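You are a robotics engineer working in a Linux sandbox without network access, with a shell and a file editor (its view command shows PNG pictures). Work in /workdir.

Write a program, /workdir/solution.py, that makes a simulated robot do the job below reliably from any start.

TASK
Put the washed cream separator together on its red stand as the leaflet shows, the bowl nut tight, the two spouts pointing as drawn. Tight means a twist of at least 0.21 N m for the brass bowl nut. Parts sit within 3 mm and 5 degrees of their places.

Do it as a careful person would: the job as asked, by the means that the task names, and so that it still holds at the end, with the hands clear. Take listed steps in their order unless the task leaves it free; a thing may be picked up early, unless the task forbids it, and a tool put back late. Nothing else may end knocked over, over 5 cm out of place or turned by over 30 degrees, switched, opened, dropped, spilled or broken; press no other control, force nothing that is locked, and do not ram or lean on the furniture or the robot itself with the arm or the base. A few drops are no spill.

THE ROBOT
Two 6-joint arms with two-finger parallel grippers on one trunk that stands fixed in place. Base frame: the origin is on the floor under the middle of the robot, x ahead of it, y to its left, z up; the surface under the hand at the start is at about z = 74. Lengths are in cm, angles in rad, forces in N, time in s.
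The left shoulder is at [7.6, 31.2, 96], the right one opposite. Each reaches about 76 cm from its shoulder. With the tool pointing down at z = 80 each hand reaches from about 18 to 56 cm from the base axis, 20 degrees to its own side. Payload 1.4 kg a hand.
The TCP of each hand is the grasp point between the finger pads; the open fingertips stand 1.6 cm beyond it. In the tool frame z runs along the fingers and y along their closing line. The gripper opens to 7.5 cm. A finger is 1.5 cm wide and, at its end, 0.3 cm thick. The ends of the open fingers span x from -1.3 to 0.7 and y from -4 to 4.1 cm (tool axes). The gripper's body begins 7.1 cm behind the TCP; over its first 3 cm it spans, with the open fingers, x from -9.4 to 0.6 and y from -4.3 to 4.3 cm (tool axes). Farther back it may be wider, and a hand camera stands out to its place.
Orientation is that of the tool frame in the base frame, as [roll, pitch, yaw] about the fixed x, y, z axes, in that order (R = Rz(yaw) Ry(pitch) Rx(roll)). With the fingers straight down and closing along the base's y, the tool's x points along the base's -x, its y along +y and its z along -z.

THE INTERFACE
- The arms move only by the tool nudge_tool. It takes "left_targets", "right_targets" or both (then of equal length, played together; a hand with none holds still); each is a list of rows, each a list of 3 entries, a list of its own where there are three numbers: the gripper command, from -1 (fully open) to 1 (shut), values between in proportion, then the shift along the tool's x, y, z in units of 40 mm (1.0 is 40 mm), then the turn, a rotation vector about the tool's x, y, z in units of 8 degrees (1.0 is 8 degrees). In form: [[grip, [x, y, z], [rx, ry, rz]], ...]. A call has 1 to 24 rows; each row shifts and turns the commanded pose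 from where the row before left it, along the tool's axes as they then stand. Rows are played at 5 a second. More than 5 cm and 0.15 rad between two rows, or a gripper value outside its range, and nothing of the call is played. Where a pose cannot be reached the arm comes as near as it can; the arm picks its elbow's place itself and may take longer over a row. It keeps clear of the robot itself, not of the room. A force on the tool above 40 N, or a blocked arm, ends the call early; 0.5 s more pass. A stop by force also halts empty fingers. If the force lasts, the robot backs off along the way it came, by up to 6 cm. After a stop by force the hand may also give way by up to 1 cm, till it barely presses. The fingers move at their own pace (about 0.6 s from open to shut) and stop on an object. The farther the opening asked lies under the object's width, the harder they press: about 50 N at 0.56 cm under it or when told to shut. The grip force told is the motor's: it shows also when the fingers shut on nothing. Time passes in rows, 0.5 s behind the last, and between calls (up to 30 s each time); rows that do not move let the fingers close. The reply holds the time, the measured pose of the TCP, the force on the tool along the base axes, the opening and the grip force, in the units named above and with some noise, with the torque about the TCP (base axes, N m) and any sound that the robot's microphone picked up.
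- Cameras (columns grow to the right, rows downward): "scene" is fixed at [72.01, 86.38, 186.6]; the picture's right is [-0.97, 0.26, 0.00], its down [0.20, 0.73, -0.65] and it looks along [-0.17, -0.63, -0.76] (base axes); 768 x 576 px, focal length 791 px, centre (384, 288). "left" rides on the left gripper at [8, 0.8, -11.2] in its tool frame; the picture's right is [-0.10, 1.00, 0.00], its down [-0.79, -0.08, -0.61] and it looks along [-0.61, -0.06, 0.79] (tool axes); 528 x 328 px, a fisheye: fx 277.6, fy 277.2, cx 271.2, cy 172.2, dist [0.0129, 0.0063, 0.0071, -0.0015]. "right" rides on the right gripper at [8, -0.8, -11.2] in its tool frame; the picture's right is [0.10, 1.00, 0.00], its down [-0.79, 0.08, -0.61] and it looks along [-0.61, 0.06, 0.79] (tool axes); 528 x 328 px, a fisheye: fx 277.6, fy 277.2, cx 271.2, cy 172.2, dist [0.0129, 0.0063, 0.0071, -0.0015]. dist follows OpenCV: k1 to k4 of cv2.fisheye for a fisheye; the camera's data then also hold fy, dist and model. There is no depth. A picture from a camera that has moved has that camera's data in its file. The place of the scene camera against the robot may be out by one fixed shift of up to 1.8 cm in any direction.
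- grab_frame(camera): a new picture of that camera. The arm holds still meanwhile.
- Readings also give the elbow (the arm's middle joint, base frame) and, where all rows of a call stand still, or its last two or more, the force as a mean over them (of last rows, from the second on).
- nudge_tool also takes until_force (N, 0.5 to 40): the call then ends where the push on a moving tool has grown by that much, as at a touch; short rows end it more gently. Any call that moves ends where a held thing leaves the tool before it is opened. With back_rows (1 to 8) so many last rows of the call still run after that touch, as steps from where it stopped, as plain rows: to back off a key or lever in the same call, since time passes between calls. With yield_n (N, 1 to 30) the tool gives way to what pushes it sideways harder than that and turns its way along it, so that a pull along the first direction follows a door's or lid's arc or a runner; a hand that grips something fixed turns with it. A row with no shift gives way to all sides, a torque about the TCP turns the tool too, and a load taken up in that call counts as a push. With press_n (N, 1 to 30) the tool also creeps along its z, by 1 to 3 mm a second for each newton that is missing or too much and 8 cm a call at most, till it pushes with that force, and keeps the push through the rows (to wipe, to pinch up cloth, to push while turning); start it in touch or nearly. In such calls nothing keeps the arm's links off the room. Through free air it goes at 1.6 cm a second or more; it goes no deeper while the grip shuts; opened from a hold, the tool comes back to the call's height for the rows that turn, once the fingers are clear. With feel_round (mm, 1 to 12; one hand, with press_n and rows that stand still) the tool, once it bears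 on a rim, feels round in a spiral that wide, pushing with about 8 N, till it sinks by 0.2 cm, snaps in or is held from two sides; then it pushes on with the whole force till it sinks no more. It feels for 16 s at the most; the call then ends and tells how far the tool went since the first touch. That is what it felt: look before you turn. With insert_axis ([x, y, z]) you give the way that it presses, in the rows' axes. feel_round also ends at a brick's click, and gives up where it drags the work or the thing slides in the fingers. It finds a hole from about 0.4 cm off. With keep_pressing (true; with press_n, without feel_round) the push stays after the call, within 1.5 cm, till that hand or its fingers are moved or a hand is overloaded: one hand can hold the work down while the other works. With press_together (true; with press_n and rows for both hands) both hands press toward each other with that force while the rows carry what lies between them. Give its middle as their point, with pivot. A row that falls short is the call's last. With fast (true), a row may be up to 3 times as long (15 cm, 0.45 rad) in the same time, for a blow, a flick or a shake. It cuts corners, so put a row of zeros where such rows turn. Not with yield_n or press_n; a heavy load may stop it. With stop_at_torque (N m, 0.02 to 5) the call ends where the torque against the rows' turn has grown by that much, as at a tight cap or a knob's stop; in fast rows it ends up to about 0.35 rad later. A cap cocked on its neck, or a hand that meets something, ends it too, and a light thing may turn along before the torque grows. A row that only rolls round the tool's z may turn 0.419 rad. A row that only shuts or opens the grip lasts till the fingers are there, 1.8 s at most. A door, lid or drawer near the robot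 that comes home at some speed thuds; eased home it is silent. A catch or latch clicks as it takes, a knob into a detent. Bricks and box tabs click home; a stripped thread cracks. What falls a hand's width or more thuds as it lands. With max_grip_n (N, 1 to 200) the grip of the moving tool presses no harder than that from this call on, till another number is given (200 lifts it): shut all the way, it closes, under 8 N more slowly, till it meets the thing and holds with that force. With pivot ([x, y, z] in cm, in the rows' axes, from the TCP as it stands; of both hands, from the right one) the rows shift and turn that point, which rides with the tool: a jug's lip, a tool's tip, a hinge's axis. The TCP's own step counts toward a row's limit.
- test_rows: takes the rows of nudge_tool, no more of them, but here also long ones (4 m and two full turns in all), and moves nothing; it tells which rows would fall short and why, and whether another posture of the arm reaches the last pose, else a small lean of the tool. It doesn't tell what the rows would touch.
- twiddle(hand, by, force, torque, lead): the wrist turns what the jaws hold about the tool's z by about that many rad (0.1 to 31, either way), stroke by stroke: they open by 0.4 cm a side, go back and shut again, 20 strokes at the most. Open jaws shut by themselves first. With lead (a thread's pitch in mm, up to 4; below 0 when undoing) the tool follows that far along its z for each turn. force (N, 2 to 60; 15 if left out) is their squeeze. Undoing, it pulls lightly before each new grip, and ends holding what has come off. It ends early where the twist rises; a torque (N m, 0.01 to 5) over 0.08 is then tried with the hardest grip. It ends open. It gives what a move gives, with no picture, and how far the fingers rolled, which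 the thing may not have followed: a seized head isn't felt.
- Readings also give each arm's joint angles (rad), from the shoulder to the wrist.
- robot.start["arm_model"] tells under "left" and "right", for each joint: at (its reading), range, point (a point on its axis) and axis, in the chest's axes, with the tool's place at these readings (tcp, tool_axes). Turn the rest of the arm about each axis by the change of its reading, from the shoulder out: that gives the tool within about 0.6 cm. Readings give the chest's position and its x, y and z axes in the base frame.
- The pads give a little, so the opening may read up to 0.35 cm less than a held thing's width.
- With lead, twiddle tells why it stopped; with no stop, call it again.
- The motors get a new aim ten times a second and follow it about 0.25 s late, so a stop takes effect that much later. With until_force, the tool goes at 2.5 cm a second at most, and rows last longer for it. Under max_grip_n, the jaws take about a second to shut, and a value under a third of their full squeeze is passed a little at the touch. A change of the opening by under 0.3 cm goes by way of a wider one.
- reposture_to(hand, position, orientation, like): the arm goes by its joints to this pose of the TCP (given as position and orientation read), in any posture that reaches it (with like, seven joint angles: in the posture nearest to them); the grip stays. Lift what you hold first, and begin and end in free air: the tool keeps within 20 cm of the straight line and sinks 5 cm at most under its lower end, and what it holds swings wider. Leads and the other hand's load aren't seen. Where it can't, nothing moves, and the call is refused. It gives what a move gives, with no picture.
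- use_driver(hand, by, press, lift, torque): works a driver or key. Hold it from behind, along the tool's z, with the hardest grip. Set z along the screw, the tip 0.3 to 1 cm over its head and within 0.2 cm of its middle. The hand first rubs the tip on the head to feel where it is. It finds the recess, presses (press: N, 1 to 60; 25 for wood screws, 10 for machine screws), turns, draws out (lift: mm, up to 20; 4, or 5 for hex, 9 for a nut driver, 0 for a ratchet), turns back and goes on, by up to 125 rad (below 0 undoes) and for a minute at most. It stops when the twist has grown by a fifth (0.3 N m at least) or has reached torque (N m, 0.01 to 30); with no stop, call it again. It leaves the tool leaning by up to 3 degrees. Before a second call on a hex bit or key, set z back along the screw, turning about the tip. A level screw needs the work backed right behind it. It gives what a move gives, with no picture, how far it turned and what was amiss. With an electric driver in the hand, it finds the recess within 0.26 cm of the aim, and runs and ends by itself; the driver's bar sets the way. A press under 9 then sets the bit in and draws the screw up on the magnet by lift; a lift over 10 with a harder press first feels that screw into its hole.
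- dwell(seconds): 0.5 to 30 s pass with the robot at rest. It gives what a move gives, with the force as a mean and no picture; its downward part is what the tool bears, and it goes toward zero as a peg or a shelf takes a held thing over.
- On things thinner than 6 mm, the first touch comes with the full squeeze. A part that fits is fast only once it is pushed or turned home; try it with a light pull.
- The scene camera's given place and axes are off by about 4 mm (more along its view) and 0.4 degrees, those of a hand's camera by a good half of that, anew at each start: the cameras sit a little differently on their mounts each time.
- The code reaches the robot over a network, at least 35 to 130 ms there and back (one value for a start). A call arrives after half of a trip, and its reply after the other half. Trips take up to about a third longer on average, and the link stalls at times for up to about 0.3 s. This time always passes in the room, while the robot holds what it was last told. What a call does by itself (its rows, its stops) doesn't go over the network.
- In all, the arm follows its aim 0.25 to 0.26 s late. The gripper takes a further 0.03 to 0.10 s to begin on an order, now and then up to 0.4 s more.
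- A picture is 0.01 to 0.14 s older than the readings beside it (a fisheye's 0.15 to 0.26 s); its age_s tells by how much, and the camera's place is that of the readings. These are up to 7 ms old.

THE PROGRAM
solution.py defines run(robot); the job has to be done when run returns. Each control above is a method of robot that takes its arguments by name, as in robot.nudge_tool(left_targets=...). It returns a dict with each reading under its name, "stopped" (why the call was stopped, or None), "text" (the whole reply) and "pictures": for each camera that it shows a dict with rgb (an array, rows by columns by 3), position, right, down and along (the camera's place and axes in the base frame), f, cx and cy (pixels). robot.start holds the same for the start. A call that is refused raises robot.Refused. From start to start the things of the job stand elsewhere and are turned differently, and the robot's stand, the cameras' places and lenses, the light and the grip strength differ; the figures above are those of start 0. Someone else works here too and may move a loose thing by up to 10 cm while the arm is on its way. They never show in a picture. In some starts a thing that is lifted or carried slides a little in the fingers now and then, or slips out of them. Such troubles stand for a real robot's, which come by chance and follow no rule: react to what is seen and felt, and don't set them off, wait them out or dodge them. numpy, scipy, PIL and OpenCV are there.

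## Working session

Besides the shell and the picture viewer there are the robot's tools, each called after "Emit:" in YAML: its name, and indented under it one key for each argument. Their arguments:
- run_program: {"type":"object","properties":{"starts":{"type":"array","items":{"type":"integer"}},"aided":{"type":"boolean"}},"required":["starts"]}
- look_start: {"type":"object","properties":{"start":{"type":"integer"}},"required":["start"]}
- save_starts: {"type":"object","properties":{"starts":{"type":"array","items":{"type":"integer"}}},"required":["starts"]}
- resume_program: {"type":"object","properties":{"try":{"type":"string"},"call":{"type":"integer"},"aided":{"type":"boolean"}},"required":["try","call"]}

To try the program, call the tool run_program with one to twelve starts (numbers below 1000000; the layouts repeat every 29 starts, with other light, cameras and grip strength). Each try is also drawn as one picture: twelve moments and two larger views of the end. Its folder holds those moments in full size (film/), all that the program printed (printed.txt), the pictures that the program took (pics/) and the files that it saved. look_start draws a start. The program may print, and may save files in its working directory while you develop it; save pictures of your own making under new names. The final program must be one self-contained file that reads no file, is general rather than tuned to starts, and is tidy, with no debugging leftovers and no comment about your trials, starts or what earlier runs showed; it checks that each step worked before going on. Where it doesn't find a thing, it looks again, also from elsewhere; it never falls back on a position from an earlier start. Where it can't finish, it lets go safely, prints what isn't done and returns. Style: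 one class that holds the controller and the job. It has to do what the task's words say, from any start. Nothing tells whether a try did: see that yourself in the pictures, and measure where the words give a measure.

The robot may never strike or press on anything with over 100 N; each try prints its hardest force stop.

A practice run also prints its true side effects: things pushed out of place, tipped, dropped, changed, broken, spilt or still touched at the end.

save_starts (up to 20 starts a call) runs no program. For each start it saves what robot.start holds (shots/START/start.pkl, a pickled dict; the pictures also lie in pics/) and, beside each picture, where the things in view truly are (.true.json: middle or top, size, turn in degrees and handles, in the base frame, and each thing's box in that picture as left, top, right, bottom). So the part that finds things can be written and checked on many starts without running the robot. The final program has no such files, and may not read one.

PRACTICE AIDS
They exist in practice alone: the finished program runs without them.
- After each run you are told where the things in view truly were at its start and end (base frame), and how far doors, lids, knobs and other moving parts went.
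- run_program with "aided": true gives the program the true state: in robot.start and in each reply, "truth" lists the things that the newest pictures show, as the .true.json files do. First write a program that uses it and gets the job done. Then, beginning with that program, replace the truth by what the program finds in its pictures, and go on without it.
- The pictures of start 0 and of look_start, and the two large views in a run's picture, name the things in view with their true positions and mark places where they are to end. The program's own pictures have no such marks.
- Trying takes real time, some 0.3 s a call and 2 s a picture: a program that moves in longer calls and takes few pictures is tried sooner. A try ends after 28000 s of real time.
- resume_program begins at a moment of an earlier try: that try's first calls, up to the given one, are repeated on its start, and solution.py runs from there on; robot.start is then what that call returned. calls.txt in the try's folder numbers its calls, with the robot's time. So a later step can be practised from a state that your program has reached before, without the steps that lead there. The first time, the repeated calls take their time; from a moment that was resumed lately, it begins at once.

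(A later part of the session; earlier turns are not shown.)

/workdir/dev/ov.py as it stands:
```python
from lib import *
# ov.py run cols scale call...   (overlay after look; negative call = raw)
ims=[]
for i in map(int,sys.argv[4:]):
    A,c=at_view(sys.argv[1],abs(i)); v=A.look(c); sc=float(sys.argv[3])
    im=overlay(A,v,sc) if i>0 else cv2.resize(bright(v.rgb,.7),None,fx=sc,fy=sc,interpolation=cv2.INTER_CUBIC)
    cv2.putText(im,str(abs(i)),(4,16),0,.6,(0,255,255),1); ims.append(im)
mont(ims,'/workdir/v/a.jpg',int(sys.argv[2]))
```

Emit:
run_program:
  starts: [5,7,3]
  aided: true

```text
start 5: the program ran to its end; ended at 399 s after 172 calls; force stops 0; side effects: none; picture: runs/021_start5/film.png
truly, at the start (base frame, cm): bowl base middle [48.2, -12.8, 78.4], turned 62.0 degrees; black sealing ring middle [31.8, 5.8, 75.6], turned -80.0 degrees; disc holder middle [32.8, -5.8, 76.3], turned 18.0 degrees; silver disc middle [30.4, 40.9, 77.7], turned -89.0 degrees; silver disc middle [30.5, 32.5, 77.7], turned -89.0 degrees; silver disc middle [30.9, 15.7, 77.7], turned -89.0 degrees; silver disc middle [38.8, 41.1, 77.7], turned -89.0 degrees; silver disc middle [38.9, 32.7, 77.7], turned -89.0 degrees; silver disc middle [39.1, 24.3, 77.7], turned -89.0 degrees; brass disc middle [30.7, 24.1, 78.2], turned -89.0 degrees; bowl hood middle [60.6, 5.4, 77.0], turned -150.0 degrees; white milk spout middle [54.9, 28.0, 77.3], turned 89.0 degrees; yellow cream spout middle [38.1, -32.6, 76.0], turned 10.0 degrees; blue float chamber middle [62.6, -13.6, 75.8], turned 77.0 degrees; orange float middle [52.9, -26.3, 75.0], turned -127.0 degrees; milk tank middle [70.0, -33.3, 78.2], turned -8.0 degrees
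truly, at the end (base frame, cm): bowl base middle [48.2, -12.8, 78.4], turned 62.0 degrees; black sealing ring middle [31.8, 5.8, 75.6], turned -80.0 degrees; disc holder middle [32.8, -5.8, 76.3], turned 18.0 degrees; silver disc middle [30.4, 40.9, 77.7], turned -89.0 degrees; silver disc middle [30.5, 32.5, 77.7], turned -89.0 degrees; silver disc middle [30.9, 15.7, 77.7], turned -89.0 degrees; silver disc middle [38.8, 41.1, 77.7], turned -89.0 degrees; silver disc middle [38.9, 32.7, 77.7], turned -89.0 degrees; silver disc middle [39.1, 24.3, 77.7], turned -89.0 degrees; brass disc middle [30.7, 24.1, 78.2], turned -89.0 degrees; bowl hood middle [60.6, 5.4, 77.0], turned -150.0 degrees; white milk spout middle [47.9, 5.9, 84.3], turned 92.0 degrees; yellow cream spout middle [48.2, 0.3, 89.0], turned -85.0 degrees; blue float chamber middle [47.8, 3.2, 92.2], turned 102.0 degrees; milk tank middle [48.3, 3.2, 98.1], turned 14.0 degrees; black tank stopper middle [47.5, 3.3, 99.4], turned -110.0 degrees
white spout(48.61 3.58 81.08) yaw90.3±0.7 TRUE(-0.66 -0.62 -0.08) tilt0 yaw91.0
yellow spout(48.55 3.44 87.21) yaw-89.9±0.8 TRUE(-0.50 -0.49 -0.21) tilt0 yaw-87.0
chamber(48.40 3.23 90.45) TRUE(-0.30 -0.33 -0.05) tilt0
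float(48.40 3.01 91.40) TRUE(-0.20 -0.01 0.00) tilt0
tank(48.37 3.03 93.30) TRUE(0.13 -0.03 -2.10) tilt15
plug(48.41 3.03 93.78)
calls 172 real 497 cpu 158

start 7: the program ran to its end; ended at 377 s after 160 calls; force stops 0; side effects: none; picture: runs/021_start7/film.png
truly, at the start (base frame, cm): bowl base middle [69.7, -12.2, 78.4], turned 76.0 degrees; black sealing ring middle [36.3, -12.2, 75.6], turned -83.0 degrees; disc holder middle [35.8, -30.4, 76.3], turned 21.0 degrees; silver disc middle [38.3, 25.4, 77.7], turned -93.0 degrees; silver disc middle [38.0, 17.0, 77.7], turned -93.0 degrees; silver disc middle [37.2, 0.2, 77.7], turned -93.0 degrees; silver disc middle [46.7, 25.0, 77.7], turned -93.0 degrees; silver disc middle [46.4, 16.6, 77.7], turned -93.0 degrees; silver disc middle [46.0, 8.2, 77.7], turned -93.0 degrees; brass disc middle [37.6, 8.6, 78.2], turned -93.0 degrees; bowl hood middle [62.8, 0.0, 77.0], turned 47.0 degrees; white milk spout middle [64.0, 16.1, 77.3], turned 176.0 degrees; yellow cream spout middle [37.2, -47.0, 76.0], turned -153.0 degrees; blue float chamber middle [57.7, -31.4, 75.8], turned -84.0 degrees; orange float middle [70.1, -24.0, 75.0], turned 17.0 degrees; milk tank middle [76.5, -48.7, 78.2], turned -97.0 degrees
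truly, at the end (base frame, cm): bowl base middle [69.7, -12.2, 78.4], turned 76.0 degrees; black sealing ring middle [36.3, -12.2, 75.6], turned -83.0 degrees; disc holder middle [35.8, -30.4, 76.3], turned 21.0 degrees; silver disc middle [38.3, 25.4, 77.7], turned -93.0 degrees; silver disc middle [38.0, 17.0, 77.7], turned -93.0 degrees; silver disc middle [37.2, 0.2, 77.7], turned -93.0 degrees; silver disc middle [46.7, 25.0, 77.7], turned -93.0 degrees; silver disc middle [46.4, 16.6, 77.7], turned -93.0 degrees; silver disc middle [46.0, 8.2, 77.7], turned -93.0 degrees; brass disc middle [37.6, 8.6, 78.2], turned -93.0 degrees; bowl hood middle [62.8, 0.0, 77.0], turned 47.0 degrees; white milk spout middle [53.0, -9.3, 84.3], turned 91.0 degrees; yellow cream spout middle [53.1, -15.0, 89.0], turned -87.0 degrees; blue float chamber middle [53.0, -12.2, 92.2], turned -61.0 degrees; milk tank middle [53.0, -12.2, 97.6], turned -89.0 degrees; black tank stopper middle [53.0, -12.2, 99.1], turned -93.0 degrees
white spout(52.57 -11.95 81.07) yaw89.9±2.5 TRUE(0.43 -0.20 -0.07) tilt0 yaw90.0
yellow spout(52.59 -12.14 87.17) yaw-89.5±0.7 TRUE(0.56 -0.01 -0.17) tilt0 yaw-89.0
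chamber(52.61 -12.13 90.50) TRUE(0.59 0.03 -0.10) tilt0
float(52.64 -12.06 91.44) TRUE(0.26 -0.14 -0.04) tilt0
tank(52.47 -12.27 93.48) TRUE(0.53 0.07 -0.08) tilt0
plug(52.44 -12.17 94.59)
calls 160 real 500 cpu 181

start 3: the program ran to its end; ended at 400 s after 169 calls; force stops 0; side effects: none; picture: runs/021_start3/film.png
truly, at the start (base frame, cm): bowl base middle [52.8, 37.3, 78.4], turned -4.0 degrees; black sealing ring middle [34.8, 3.6, 75.6], turned -92.0 degrees; disc holder middle [35.7, -6.1, 76.3], turned -67.0 degrees; silver disc middle [34.5, 39.4, 77.7], turned -88.0 degrees; silver disc middle [34.8, 31.0, 77.7], turned -88.0 degrees; silver disc middle [35.3, 14.2, 77.7], turned -88.0 degrees; silver disc middle [42.9, 39.6, 77.7], turned -88.0 degrees; silver disc middle [43.2, 31.2, 77.7], turned -88.0 degrees; silver disc middle [43.4, 22.8, 77.7], turned -88.0 degrees; brass disc middle [35.0, 22.6, 78.2], turned -88.0 degrees; bowl hood middle [63.8, 12.1, 77.0], turned 92.0 degrees; white milk spout middle [66.0, 34.3, 77.3], turned 84.0 degrees; yellow cream spout middle [44.2, -29.5, 76.0], turned -32.0 degrees; blue float chamber middle [69.8, -5.6, 75.8], turned 5.0 degrees; orange float middle [56.6, -13.4, 75.0], turned -149.0 degrees; milk tank middle [68.0, -28.8, 78.2], turned -79.0 degrees
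truly, at the end (base frame, cm): bowl base middle [52.8, 37.3, 78.4], turned -4.0 degrees; black sealing ring middle [34.8, 3.6, 75.6], turned -92.0 degrees; disc holder middle [35.7, -6.1, 76.3], turned -67.0 degrees; silver disc middle [34.5, 39.4, 77.7], turned -88.0 degrees; silver disc middle [34.8, 31.0, 77.7], turned -88.0 degrees; silver disc middle [35.3, 14.2, 77.7], turned -88.0 degrees; silver disc middle [42.9, 39.6, 77.7], turned -88.0 degrees; silver disc middle [43.2, 31.2, 77.7], turned -88.0 degrees; silver disc middle [43.4, 22.8, 77.7], turned -88.0 degrees; brass disc middle [35.0, 22.6, 78.2], turned -88.0 degrees; bowl hood middle [63.8, 12.1, 77.0], turned 92.0 degrees; white milk spout middle [53.4, 6.0, 84.6], turned 97.0 degrees; yellow cream spout middle [54.5, 0.4, 89.3], turned -83.0 degrees; blue float chamber middle [54.4, 3.4, 92.5], turned 57.0 degrees; milk tank middle [55.3, 3.7, 98.3], turned -38.0 degrees; black tank stopper middle [54.0, 1.5, 95.3], turned -129.0 degrees
white spout(52.89 3.57 81.16) yaw93.4±0.9 TRUE(0.16 -0.51 -0.16) tilt0 yaw95.0
yellow spout(53.05 3.59 87.20) yaw-87.3±1.0 TRUE(0.20 -0.55 -0.20) tilt0 yaw-85.0
chamber(52.87 3.22 90.63) TRUE(0.33 -0.02 -0.23) tilt0
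float(52.98 3.28 91.54) TRUE(0.42 -0.08 -0.14) tilt0
tank(52.91 3.26 93.30) TRUE(2.19 1.04 -1.80) tilt14
plug(52.85 3.29 93.80)
calls 169 real 525 cpu 176
```

```bash
cd /workdir; sed -n '/CK survey/,/CK yello/p' runs/021_start5/trace.txt | cut -c1-250 | sed 's/travel/tr/; s/ miss//' | head -60; echo; sed -n '/CK float/,/CK tank/p' runs/021_start5/trace.txt | cut -c1-250
```

```text
CK survey 19
PLAN white spout left cost 0.09 tilt 35 askew -15 floor 5.1 (-0.8 5.6 6.7) 1.9s
    route risk 0.41 legs 2 top 100 2.2s
21   l tr (56.7 31.4 84.2) (0.14 0.00 -0.01) (0.1 -0.6 0.4) F(-4 0 2) Tz0.0 w1.5 g0.0 
22 LOOK left ok 5 lost [] True 0.55 white spout(55.47 25.79 74.01) yaw88.4±0.5 TRUE(-0.62 -0.64 -0.01) tilt0 yaw89.0
23   l pick (56.6 31.4 82.6) (-0.15 0.01 -0.04) (-0.2 0.5 0.0) F(1 0 1) Tz-0.04 w1.5 g0.0 
24   l settle (56.6 31.4 82.6) (-0.14 -0.06 -0.03) (-0.1 0.4 -0.2) F(1 0 -0) Tz-0.03 w1.5 g0.1 
25   l settle (56.6 31.4 82.6) (0.02 -0.03 0.06) (-0.0 0.0 -0.1) F(2 0 1) Tz0.01 w1.5 g0.1 
26   l pick (56.6 31.4 80.7) (0.25 0.05 -0.18) (-0.0 -0.2 -0.1) F(0 1 1) Tz-0.01 w1.5 g0.1 
27   l settle (56.6 31.4 80.7) (0.15 0.03 0.19) (-0.0 -0.5 -0.0) F(-4 -1 0) Tz0.0 w1.5 g0.0 
28   l settle (56.6 31.4 80.7) (-0.12 -0.10 -0.02) (0.1 -0.0 -0.2) F(-4 -1 0) Tz0.0 w1.5 g0.0 
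29   l shut F(3 0 0) Tz-0.02 w0.27 g50.9 
30   l pick (56.8 31.4 82.7) (0.08 0.10 0.32) (-0.0 -0.1 0.1) F(0 -0 -3) Tz-0.02 w0.27 g51.4 
31 LOOK left ok 5 lost [] True 0.51 white spout(55.19 25.79 75.66) lean1.1 yaw87.4±0.8 TRUE(-0.59 -0.64 -0.16) tilt1 yaw88.0
    route risk 0.50 legs 3 top 99 0.9s
32   l tr (49.7 9.1 99.3) (0.41 -0.14 0.12) (0.1 -0.4 0.3) F(-4 3 -2) Tz-0.03 w0.27 g51.2 
33 LOOK left ok 5 lost [] True 0.59 white spout(48.21 3.60 92.53) lean0.2 yaw89.5±0.6 TRUE(-0.71 -0.65 -0.23) tilt1 yaw90.0
34   l put (49.8 9.1 97.8) (-0.01 -0.10 -0.13) (-0.5 -0.0 -0.1) F(-0 0 0) Tz-0.06 w0.27 g51.0 
35 LOOK left ok 5 lost [] True 0.59 white spout(48.69 3.75 91.18) lean0.5 yaw90.4±0.5 TRUE(-0.64 -0.60 -0.18) tilt1 yaw91.0
36   l settle (49.8 9.1 97.7) (-0.06 -0.13 0.20) (-0.2 0.1 -0.2) F(3 -0 1) Tz-0.02 w0.27 g50.9 
37   l settle (49.8 9.1 97.7) (-0.26 0.07 -0.19) (0.4 0.4 0.0) F(-7 3 -3) Tz-0.01 w0.27 g51.1 
38   l settle (49.8 9.1 97.7) (-0.08 0.05 -0.08) (0.1 -0.1 0.1) F(-0 1 0) Tz-0.04 w0.27 g51.0 
39   l settle (49.8 9.1 97.7) (0.02 0.13 0.01) (-0.0 -0.2 -0.1) F(1 -1 0) Tz-0.01 w0.27 g50.8 
40   l put (49.8 9.1 88.8) (0.24 0.01 0.14) (-0.2 -0.4 -0.1) F(-0 0 1) Tz0.02 w0.27 g50.6 
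41   l settle (49.8 9.1 88.7) (0.12 0.01 0.16) (-0.1 -0.0 -0.2) F(-4 2 -2) Tz0.02 w0.27 g51.0 
42   l settle (49.8 9.1 88.7) (-0.18 -0.06 -0.08) (-0.0 0.3 -0.1) F(-2 0 -0) Tz0.05 w0.27 g51.0 
43   l settle (49.8 9.1 88.7) (-0.05 -0.03 0.02) (-0.1 0.2 0.0) F(-0 1 -0) Tz0.01 w0.27 g51.1 
44   l put (49.8 9.1 88.0) (0.06 -0.05 -0.03) (-0.1 -0.0 0.2) F(-6 4 0) Tz0.04 w0.27 g50.6 
45   l put (49.8 9.1 87.7) (0.01 -0.03 -0.05) (0.1 -0.2 0.1) F(-1 0 3) Tz0.01 w0.27 g50.6 
46 LOOK left ok 5 lost ['hood0.17'] True 0.58 white spout(48.57 3.59 81.09) lean0.3 yaw90.3±0.5 TRUE(-0.62 -0.64 -0.19) tilt1 yaw91.0
47   l open F(-3 2 1) Tz0.04 w1.49 g0.1 
48   l let_go (49.8 9.1 93.7) (-0.11 0.06 0.17) (0.2 0.2 0.1) F(0 -0 -2) Tz0.01 w1.49 g0.1 
49 LOOK left ok 7 lost [] True 0.55 white spout(48.61 3.58 81.08) yaw90.3±0.7 TRUE(-0.66 -0.62 -0.08) tilt0 yaw91.0
CK white 49
PLAN yellow spout right cost 0.26 tilt 35 askew 85 floor 1.9 (-0.7 -5.6 3.5) 1.5s
    route risk 0.43 legs 2 top 100 2.0s
50   l tr (17.0 53.6 100.0) (0.63 0.02 0.15) (-0.3 -0.0 -0.5) F(0 -1 -0) Tz0.04 w7.53 g0.1 
    route risk 1.10 legs 2 top 100 3.5s
52   r tr (41.5 -34.4 81.6) (-0.00 0.08 0.06) (0.6 0.2 -0.1) F(-1 1 1) Tz-0.01 w1.98 g0.0 
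53 LOOK right ok 6 lost [] True 0.75 yellow spout(36.11 -32.69 74.03) yaw10.4±0.5 TRUE(-0.82 -0.40 -0.03) tilt0 yaw10.0
54   r pick (41.5 -34.4 80.0) (0.02 -0.04 -0.00) (-0.2 -0.3 0.1) F(-0 0 1) Tz0.05 w1.98 g0.1 
55   r pick (41.5 -34.4 77.5) (0.06 -0.07 -0.10) (-0.1 0.0 0.0) F(-1 -0 2) Tz-0.02 w1.98 g0.1 
56   r shut F(-0 0 4) Tz0.0 w0.29 g50.9 
57   r pick (41.5 -34.3 79.6) (-0.13 -0.05 0.19) (0.0 0.2 -0.1) F(1 -0 -3) Tz-0.02 w0.29 g50.9 
58 LOOK right ok 5 lost [] True 0.55 yellow spout(36.10 -32.95 75.92) lean1.1 yaw10.8±1.1 TRUE(-0.78 -0.29 -0.22) tilt0 yaw13.0
    route risk 0.48 legs 3 top 96 2.4s
60   r tr (46.3 -1.6 96.1) (-0.04 -0.27 0.14) (-0.3 -0.2 -0.4) F(-4 -4 -2) Tz-0.06 w0.29 g50.9 
61 LOOK right ok 7 lost [] True 0.63 yellow spout(48.60 4.03 92.13) lean0.4 yaw-89.7±0.7 TRUE(-0.55 -0.49 -0.13) tilt1 yaw-87.0
62   r put (46.1 -1.7 94.7) (0.15 0.29 0.27) (0.6 -0.4 0.6) F(4 5 0) Tz-0.07 w0.29 g50.2 
63 LOOK right ok 7 lost [] True 0.62 yellow spout(48.32 3.06 90.79) lean0.7 yaw-90.3±0.6 TRUE(-0.52 -0.51 -0.29) tilt1 yaw-88.0
64   r settle (46.2 -1.7 94.5) (0.08 0.09 -0.13) (0.0 -0.1 -0.0) F(0 0 -2) Tz-0.02 w0.29 g51.1 
65   r settle (46.2 -1.7 94.5) (0.01 -0.06 -0.22) (-0.2 0.1 -0.2) F(-0 -0 2) Tz0.03 w0.29 g51.2 
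66   r settle (46.2 -1.7 94.5) (-0.08 -0.09 -0.07) (-0.2 0.1 -0.0) F(-1 0 1) Tz0.02 w0.29 g50.8 
67   r settle (46.2 -1.7 94.5) (0.01 0.03 0.28) (0.0 -0.1 -0.1) F(-3 -3 -3) Tz-0.02 w0.29 g50.9 
68   r put (46.2 -1.7 91.7) (0.11 -0.01 -0.20) (0.1 -0.1 -0.2) F(1 2 2) Tz0.0 w0.29 g51.4 
69   r settle (46.2 -1.7 91.5) (0.10 0.08 0.04) (0.1 -0.2 -0.0) F(-0 1 -0) Tz0.01 w0.29 g50.7 
70   r settle (46.2 -1.7 91.5) (0.01 -0.04 0.02) (0.1 -0.1 0.1) F(-4 -4 -2) Tz0.03 w0.29 g51.4 
71   r put (46.2 -1.7 90.8) (-0.05 -0.07 -0.02) (-0.1 0.2 0.1) F(-2 -1 -0) Tz0.02 w0.29 g51.2 
72   r put (46.2 -1.7 90.5) (-0.10 -0.00 -0.12) (-0.2 0.4 0.1) F(3 4 5) Tz-0.01 w0.29 g50.5 
73 LOOK right ok 7 lost [] True 0.66 yellow spout(48.65 3.49 87.18) lean0.6 yaw-90.0±0.5 TRUE(-0.59 -0.55 -0.28) tilt1 yaw-87.0

CK float 119
PLAN tank right cost 0.03 tilt 41 askew 23 floor 6.2 (-0.8 8.3 7.7) 0.7s
    route risk 0.23 legs 3 top 100 0.6s
120   r travel (66.6 -25.9 86.0) miss (-0.19 -0.30 0.06) (-0.2 -0.0 0.0) F(4 1 2) Tz0.0 w2.73 g0.1 
121 LOOK right ok 1 lost [] True 0.41 tank(70.23 -33.40 74.00) TRUE(-0.23 0.10 0.00) tilt0
122   r pick (66.7 -25.9 84.4) miss (0.35 0.14 0.34) (0.1 -0.5 0.0) F(2 -0 -2) Tz0.02 w2.28 g0.1 
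123   r settle (66.7 -25.9 84.4) miss (-0.17 0.07 -0.45) (-0.0 0.5 -0.0) F(2 0 0) Tz0.02 w2.28 g0.0 
124   r settle (66.7 -25.9 84.4) miss (-0.00 0.05 -0.02) (-0.0 0.0 -0.1) F(1 -0 1) Tz0.02 w2.28 g0.1 
125   r pick (66.7 -25.9 81.7) miss (-0.00 -0.08 0.21) (-0.0 -0.2 -0.2) F(-7 -1 2) Tz-0.02 w2.28 g0.1 
126   r settle (66.7 -25.9 81.7) miss (-0.10 -0.03 0.05) (-0.1 -0.0 0.1) F(1 -0 0) Tz0.07 w2.28 g0.1 
127   r shut F(1 0 0) Tz-0.01 w0.39 g50.8 
128   r pick (66.6 -25.8 83.6) miss (0.34 0.04 0.50) (-0.0 -1.0 0.1) F(2 0 -3) Tz0.03 w0.39 g50.2 
129 LOOK right ok 1 lost [] True 0.26 tank(67.36 -34.35 76.15) lean14.6 TRUE(1.74 0.95 -1.05) tilt2
    route risk 0.53 legs 3 top 106 2.4s
131   r travel (43.4 9.5 103.3) miss (0.17 -0.13 0.42) (0.0 -1.3 0.3) F(-4 -4 -4) Tz-0.07 w0.39 g50.9 
132 LOOK right ok 3 lost [] True 0.43 tank(47.58 3.06 95.49) lean1.7 TRUE(1.02 0.94 -2.69) tilt13
133   r put (43.4 9.5 101.7) miss (0.05 0.19 0.20) (0.7 -0.1 0.1) F(3 4 1) Tz-0.03 w0.39 g51.0 
134 LOOK right ok 3 lost [] True 0.45 tank(48.15 2.54 94.34) lean1.3 TRUE(0.95 1.16 -2.94) tilt14
135   r settle (43.5 9.6 101.6) miss (0.05 0.11 -0.13) (-0.2 0.0 -0.2) F(-5 -4 -4) Tz-0.07 w0.39 g51.0 
136   r settle (43.5 9.6 101.6) miss (0.05 0.05 -0.03) (-0.1 0.0 0.0) F(-3 -4 -2) Tz-0.02 w0.39 g51.3 
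137   r put (43.5 9.6 100.9) miss (-0.30 -0.00 -0.50) (-0.4 0.8 0.4) F(-1 1 5) Tz-0.18 w0.39 g50.9 
138   r put (43.5 9.6 100.6) miss (-0.45 -0.06 -0.48) (-0.1 1.7 0.2) F(-1 0 8) Tz-0.28 w0.39 g50.8 
139 LOOK right ok 4 lost [] True 0.35 tank(49.38 3.27 93.99) lean5.4 TRUE(0.62 0.83 -2.59) tilt15
140   r open F(-2 1 2) Tz-0.04 w2.15 g0.1 
141   r let_go (43.9 9.7 103.8) miss (0.12 0.04 0.20) (0.2 -0.2 -0.1) F(-2 -3 -2) Tz0.03 w2.15 g0.0 
142 LOOK right ok 1 lost ['tank0.10'] False 0.10 tank(48.37 3.03 93.30) TRUE(0.13 -0.03 -2.10) tilt15
CK tank 142
```

```bash
cd /workdir/dev; grep -E "LOOK.*(tank|plug)" ../runs/021_start7/trace.txt | cut -c1-150; python ov.py 021_start5 2 1.5 121 -121 129 -129 
```

```text
25 LOOK left ok 1 lost ['ring0.04', 'brass disc0.08', 'plug0.09'] True 0.65 white spout(66.67 16.14 74.02) yaw175.8±0.5 TRUE(0.18 -0.24 -0.02) tilt0 y
30 LOOK left ok 1 lost ['ring0.06', 'brass disc0.13', 'silver disc0.10', 'plug0.10'] True 0.29 white spout(65.96 15.74 75.36) lean1.7 yaw170.4±0.7 TRU
78 LOOK right ok 3 lost ['tank0.26'] True 0.64 chamber(56.80 -31.43 75.83) lean0.9 TRUE(0.60 -0.07 -0.33) tilt1
114 LOOK right ok 1 lost [] True 0.47 tank(75.82 -49.02 73.98) TRUE(0.68 0.32 0.02) tilt0
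119 LOOK right ok 1 lost [] True 0.33 tank(74.90 -48.60 74.49) lean1.1 TRUE(0.50 -0.20 -0.19) tilt1
122 LOOK right ok 1 lost [] True 0.43 tank(51.36 -12.35 95.07) lean2.4 TRUE(0.54 -0.05 0.03) tilt1
124 LOOK right ok 1 lost [] True 0.40 tank(52.55 -12.09 94.55) lean0.3 TRUE(0.55 -0.01 -0.35) tilt2
129 LOOK right ok 1 lost [] True 0.36 tank(52.51 -12.25 93.75) lean2.4 TRUE(0.39 0.05 -0.55) tilt2
132 LOOK right ok 1 lost [] True 0.53 tank(52.47 -12.27 93.48) TRUE(0.53 0.07 -0.08) tilt0
134 LOOK right ok 11 lost [] True 0.66 plug(44.94 -0.09 75.62)
139 LOOK right ok 11 lost [] True 0.76 plug(45.00 -0.02 78.71) lean3.0
141 LOOK right ok 2 lost [] True 0.70 plug(52.21 -12.52 103.79) lean0.7
143 LOOK right ok 2 lost [] True 0.74 plug(52.69 -12.14 102.40) lean0.3
154 LOOK right ok 2 lost [] True 0.58 plug(52.11 -12.28 94.45) lean2.9
157 LOOK right ok 2 lost [] True 0.65 plug(52.44 -12.17 94.59)
160 LOOK scene ok 17 lost [] True 0.61 plug(52.38 -12.19 94.56) TRUE(0.62 -0.01 -0.16) tilt0
```

View /workdir/v/a.jpg

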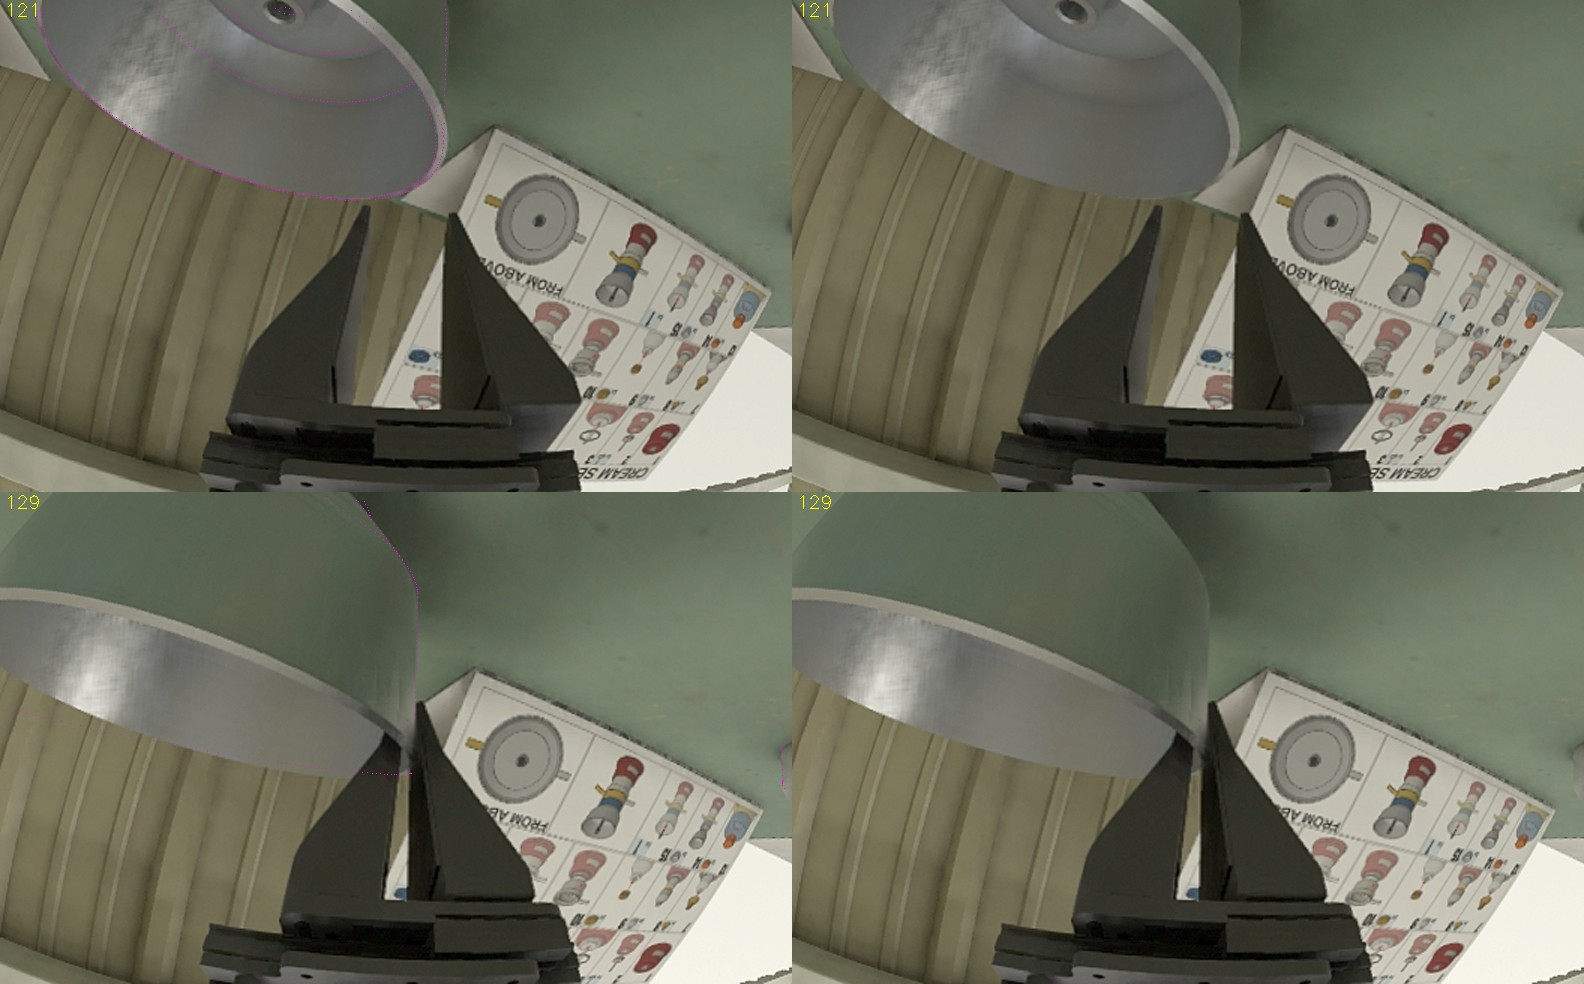

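```bash
cd /workdir; ls; ls src dev; wc -l src/*.py; cat src/a_geom.py
```

```text
dev
leaf.py
pics
runs
shots
solution.py
src
start0
tab.py
v
dev:
V1.pkl
V2.pkl
V3.pkl
V4.pkl
dv.py
e1.py
e2.py
e3.py
e4.py
exp.py
j1.py
j2.py
j3.py
j4.py
j5.py
k1.py
k2.py
kin.py
lib.py
mk.py
models0.py
mont.py
ov.py
p0.py
p1.py
s1.py
s2.py
s3.py
s4.py
t1.py
t2.py
t3.py
t4.py
t5.py
t6.py
t7.py
t8.py
t9.py
u1.pkl
u1.py
u2.pkl
u2.py
u3.py
u4.py
u5.py
u6.py
u7.py
u8.py
u9.py
vis.py
w1.py
w2.py
w3.py
w4.py
w5.py
w6.py
w7.py
w8.py
w9.py
x1.py
x2.py
xbase.py

src:
a_geom.py
b_vision.py
c_filter.py
d_find.py
e_plan.py
f_motion.py
g_job.py
  228 src/a_geom.py
  357 src/b_vision.py
  405 src/c_filter.py
  107 src/d_find.py
  128 src/e_plan.py
   80 src/f_motion.py
   94 src/g_job.py
 1399 total
"""Puts the cream separator together on its red stand.

Every part is a turned shape of known profile. Its outline is fitted to the edges in the
pictures, and one Kalman filter holds the places of the parts together with the errors of
the arms and cameras. Lengths are in cm, angles in rad; poses are 4 x 4 matrices.
"""
from collections import Counter
from functools import partial
from itertools import product
from types import SimpleNamespace as Record

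import cv2
import numpy as np
from scipy.spatial import ConvexHull
from scipy.spatial.transform import Rotation

UP = np.array([0.0, 0.0, 1.0])
DEG = np.pi / 180
TABLE = 74.0
HANDS = ("left", "right")
SIDE = {"left": 1, "right": -1}
OTHER = {"left": "right", "right": "left"}
SPOTS = np.mgrid[20:80, -80:60, TABLE:TABLE + 1].reshape(3, -1).T


# ---------------------------------------------------------------- poses

def unit(v):
    return v / (np.linalg.norm(v, axis=-1, keepdims=True) + 1e-12)


def wrap(angle):
    return (angle + np.pi) % (2 * np.pi) - np.pi


def heading(angle):
    """The level unit vector at this azimuth."""
    return np.stack([np.cos(angle), np.sin(angle), np.zeros_like(angle, float)], -1)


def azimuth(v):
    return np.arctan2(v[..., 1], v[..., 0])


def spin(vector):
    return Rotation.from_rotvec(vector).as_matrix()


def pose(place=(0, 0, 0), axes=np.eye(3)):
    place = np.asarray(place, float)
    out = np.zeros(np.broadcast_shapes(place.shape[:-1], axes.shape[:-2]) + (4, 4))
    out[..., :3, :3], out[..., :3, 3], out[..., 3, 3] = axes, place, 1
    return out


def inverse(frame):
    return np.linalg.inv(frame)


def transform(frame, points):
    return np.atleast_2d(points) @ np.swapaxes(frame[..., :3, :3], -1, -2) + frame[..., None, :3, 3]


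def stepped(frame, step):
    """The pose shifted by step[:3] and turned about its own origin by step[3:]."""
    return pose(frame[..., :3, 3] + step[..., :3], spin(step[..., 3:]) @ frame[..., :3, :3])


def step_between(start, end):
    turn = Rotation.from_matrix(end[..., :3, :3] @ np.swapaxes(start[..., :3, :3], -1, -2))
    return np.concatenate([end[..., :3, 3] - start[..., :3, 3], turn.as_rotvec()], -1)


def raised(frame, height):
    return pose(height * UP) @ frame


def lean(frame):
    """The angle between a part's axis and the vertical."""
    return np.arccos(np.clip(frame[2, 2], -1, 1))


def turned_about(frame, centre, angle):
    """The pose turned about the vertical through centre."""
    return pose(centre, spin(np.multiply.outer(angle, UP))) @ pose(-centre) @ frame


def level_gap(a, b):
    return np.linalg.norm((a - b)[..., :2], axis=-1)


def distances(points, others):
    """The distance from each point to each of the others."""
    squares = (points ** 2).sum(-1)[..., None] + (others ** 2).sum(-1) - 2 * points @ others.T
    return np.sqrt(np.maximum(squares, 0))


def line(start, end):
    """Closely spaced poses along the straight way between two poses."""
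    return stepped(start, np.linspace(0, 1, 25)[:, None] * step_between(start, end))


def leg_length(leg):
    """The length of a way, with a turn of one radian counting as 12 cm."""
    steps = step_between(leg[:-1], leg[1:])
    return np.linalg.norm(steps * [1, 1, 1, 12, 12, 12], axis=1).sum()


def bearing_of(tool):
    return azimuth(tool[..., :3, 1]) - np.pi / 2


def tool_axes(bearing, tilt):
    """Fingers that close level and lean from straight down by tilt towards bearing."""
    bearing, tilt = np.broadcast_arrays(np.asarray(bearing, float), np.asarray(tilt, float))
    along = np.sin(tilt)[..., None] * heading(bearing) - np.cos(tilt)[..., None] * UP
    across = heading(bearing + np.pi / 2)
    return np.stack([np.cross(across, along), across, along], -1)


# ---------------------------------------------------------------- the arms

SHOULDER, UPPER_ARM, FOREARM, WRIST, HAND, TCP_OFFSET = 2.0, 26.4, 25.23, 7.38, 16.64, 4.42
JOINT_LOW = np.array([-2.55, -1.53, 0.0, -1.295, -1.53, -2.059])
JOINT_HIGH = np.array([2.55, 2.05, 2.81, 1.776, 1.53, 2.059])


def arm_base(hand):
    return np.array([6.0, 30.0 * SIDE[hand], 96.0])


def joints_for(hand, tool):
    """Swing, shoulder, elbow, wrist pitch, wrist yaw and roll for a pose, and the spare reach."""
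    x, z = tool[..., :3, 0], tool[..., :3, 2]
    knuckle = tool[..., :3, 3] - TCP_OFFSET * x - HAND * z - arm_base(hand)
    swing = azimuth(knuckle)
    out, across = heading(swing), heading(swing + np.pi / 2)
    pitch = wrap(np.arctan2((z * out).sum(-1), z[..., 2]) - 2) + 2
    reach = np.hypot(knuckle[..., 0], knuckle[..., 1]) - SHOULDER - WRIST * np.sin(pitch)
    rise = knuckle[..., 2] - WRIST * np.cos(pitch)
    span = np.hypot(reach, rise)
    elbow = np.arccos(np.clip((span ** 2 - UPPER_ARM ** 2 - FOREARM ** 2) / (2 * UPPER_ARM * FOREARM), -1, 1))
    shoulder = np.arctan2(reach, rise) - np.arctan2(FOREARM * np.sin(elbow), UPPER_ARM + FOREARM * np.cos(elbow))
    unrolled = np.cos(pitch)[..., None] * out - np.sin(pitch)[..., None] * UP
    roll = np.arctan2((x * np.cross(z, unrolled)).sum(-1), (x * unrolled).sum(-1))
    yaw = np.arcsin(np.clip((z * across).sum(-1), -1, 1))
    joints = np.stack([swing, shoulder, elbow, pitch - shoulder - elbow, yaw, roll], -1)
    return joints, UPPER_ARM + FOREARM - span


def arm_chain(hand, joints):
    """The tool's pose, and the places of shoulder, elbow, wrist and knuckle."""
    out, across = heading(joints[..., 0]), heading(joints[..., 0] + np.pi / 2)
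    slopes = np.cumsum(joints[..., 1:4], -1)[..., None]
    links = np.sin(slopes) * out[..., None, :] + np.cos(slopes) * UP
    lengths = np.array([[UPPER_ARM], [FOREARM], [WRIST]])
    places = arm_base(hand) + np.cumsum(np.concatenate([SHOULDER * out[..., None, :], lengths * links], -2), -2)
    yaw, roll = joints[..., 4:5], joints[..., 5:6]
    z = np.cos(yaw) * links[..., 2, :] + np.sin(yaw) * across
    unrolled = np.cross(across, links[..., 2, :])
    x = np.cos(roll) * unrolled + np.sin(roll) * np.cross(z, unrolled)
    return pose(places[..., 3, :] + HAND * z + TCP_OFFSET * x, np.stack([x, np.cross(z, x), z], -1)), places


def joint_errors(hand, joints, errors):
    """How far the joints stand from their readings.

    errors holds six fixed offsets, six rates of sag under the arm's weight, and a shift of the
    tool. The joints' share of that shift grows as the elbow straightens.
    """
    tool, places = arm_chain(hand, joints)
    shoulder, elbow, wrist, knuckle = np.moveaxis(places, -2, 0)
    masses = [(1.2, (shoulder + elbow) / 2), (0.9, (elbow + wrist) / 2), (0.4, knuckle),
              (0.7, knuckle + 7 * tool[..., :3, 2])]
    across = heading(joints[..., 0] + np.pi / 2)
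    axes = [across, across, across, np.cross(across, unit(knuckle - wrist))]
    loads = np.zeros(joints.shape)
    for k, (hinge, axis) in enumerate(zip((shoulder, elbow, wrist, knuckle), axes)):
        lever = sum(mass * (centre - hinge) for mass, centre in masses[k:])
        loads[..., k + 1] = (np.cross(lever, -0.0981 * UP) * axis).sum(-1)
    share = wrap(joints_for(hand, pose(1e-3 * errors[..., 12:15]) @ tool)[0] - joints) / 1e-3
    share -= share[..., 2:3] / (1 + (joints[..., 2:3] / 0.09) ** 2) * np.array([0, -0.5, 1, -0.5, 0, 0])
    return errors[..., :6] + errors[..., 6:12] * loads + share


# The finger's cross-sections as (z, x of its back, thickness), and the hand behind it as spheres.
FINGER_SECTIONS = ((1.45, -.5, .3), (.7, -1.2, .4), (-.2, -2, .55), (-1.2, -3, .8), (-2.3, -4, 1.1),
                   (-3.3, -5.1, 1.5), (-4.4, -6.7, 2), (-6, -9.6, 2.7))
PALM_SPHERES = ([(x, y, -7.5, 1.6) for x in (-8, -5.6, -3.2, -.8) for y in (-3, 0, 3)]
                + [(-4.4, 0, z, 3.2) for z in (-10.5, -13.5, -16.6)] + [(-8, 0, -9.6, 1.9)]
                + [(x, 0, -11.6, 1.1) for x in (0, 2, 4, 6)])
PLATFORM = np.array([(-8, -43.5, 60), (17.8, 43.5, 87.5)])


def arm_spheres(hand, tool, opening):
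    """Centres and radii of spheres that fill fingers, hand, camera, wrist and arm, and which are fingers."""
    fingers = [(x, side * (opening + thick) / 2, z, thick / 2) for z, back, thick in FINGER_SECTIONS for side in (-1, 1)
               for x in np.linspace(0.55 - thick / 2, back + thick / 2, round((0.55 - back) / max(thick, 0.8)) + 1)]
    spheres = np.array(fingers + PALM_SPHERES + [(8, 0.8 * SIDE[hand], -11.6, 1.7)])
    joints = joints_for(hand, tool)[0]
    shoulder, elbow, wrist, knuckle = np.moveaxis(arm_chain(hand, joints)[1], -2, 0)
    motor = knuckle - 6.3 * np.cross(heading(joints[..., 0] + np.pi / 2), unit(knuckle - wrist))
    links = ([motor] + [wrist + share * (elbow - wrist) for share in np.linspace(0, 1, 6)]
             + [elbow + share * (shoulder - elbow) for share in np.linspace(0.2, 0.8, 4)])
    centres = np.concatenate([transform(tool, spheres[:, :3]), np.stack(links, -2)], -2)
    radii = np.r_[spheres[:, 3], [4.5] * len(links)]
    return centres, radii, np.arange(len(radii)) < len(fingers)


def sweep(hand, start, end):
    """Closely spaced poses along the way between two poses that follows the arm's swing."""
    base, ends = arm_base(hand), np.array([start, end])
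    swings = azimuth(ends[:, :3, 3] - base)
    bearings = swings + wrap(bearing_of(ends) - swings)
    shares = np.linspace(0, 1, 25)
    places = transform(pose(axes=spin(-swings[:, None] * UP)), (ends[:, :3, 3] - base)[:, None])[:, 0]
    path = line(*pose(places, spin(-bearings[:, None] * UP) @ ends[:, :3, :3]))
    swung, turned = (spin(np.interp(shares, (0, 1), angles)[:, None] * UP) for angles in (swings, bearings))
    return pose(base + (swung @ path[:, :3, 3:])[..., 0], turned @ path[:, :3, :3])


def closeness(gap, least, ample):
    """0 for an ample gap, 1 for the least one that will do, and more below that."""
    return np.maximum((ample - gap) / (ample - least), 0)


def penalty(risk):
    return risk ** 2 + 20 * np.maximum(risk - 1, 0)
```

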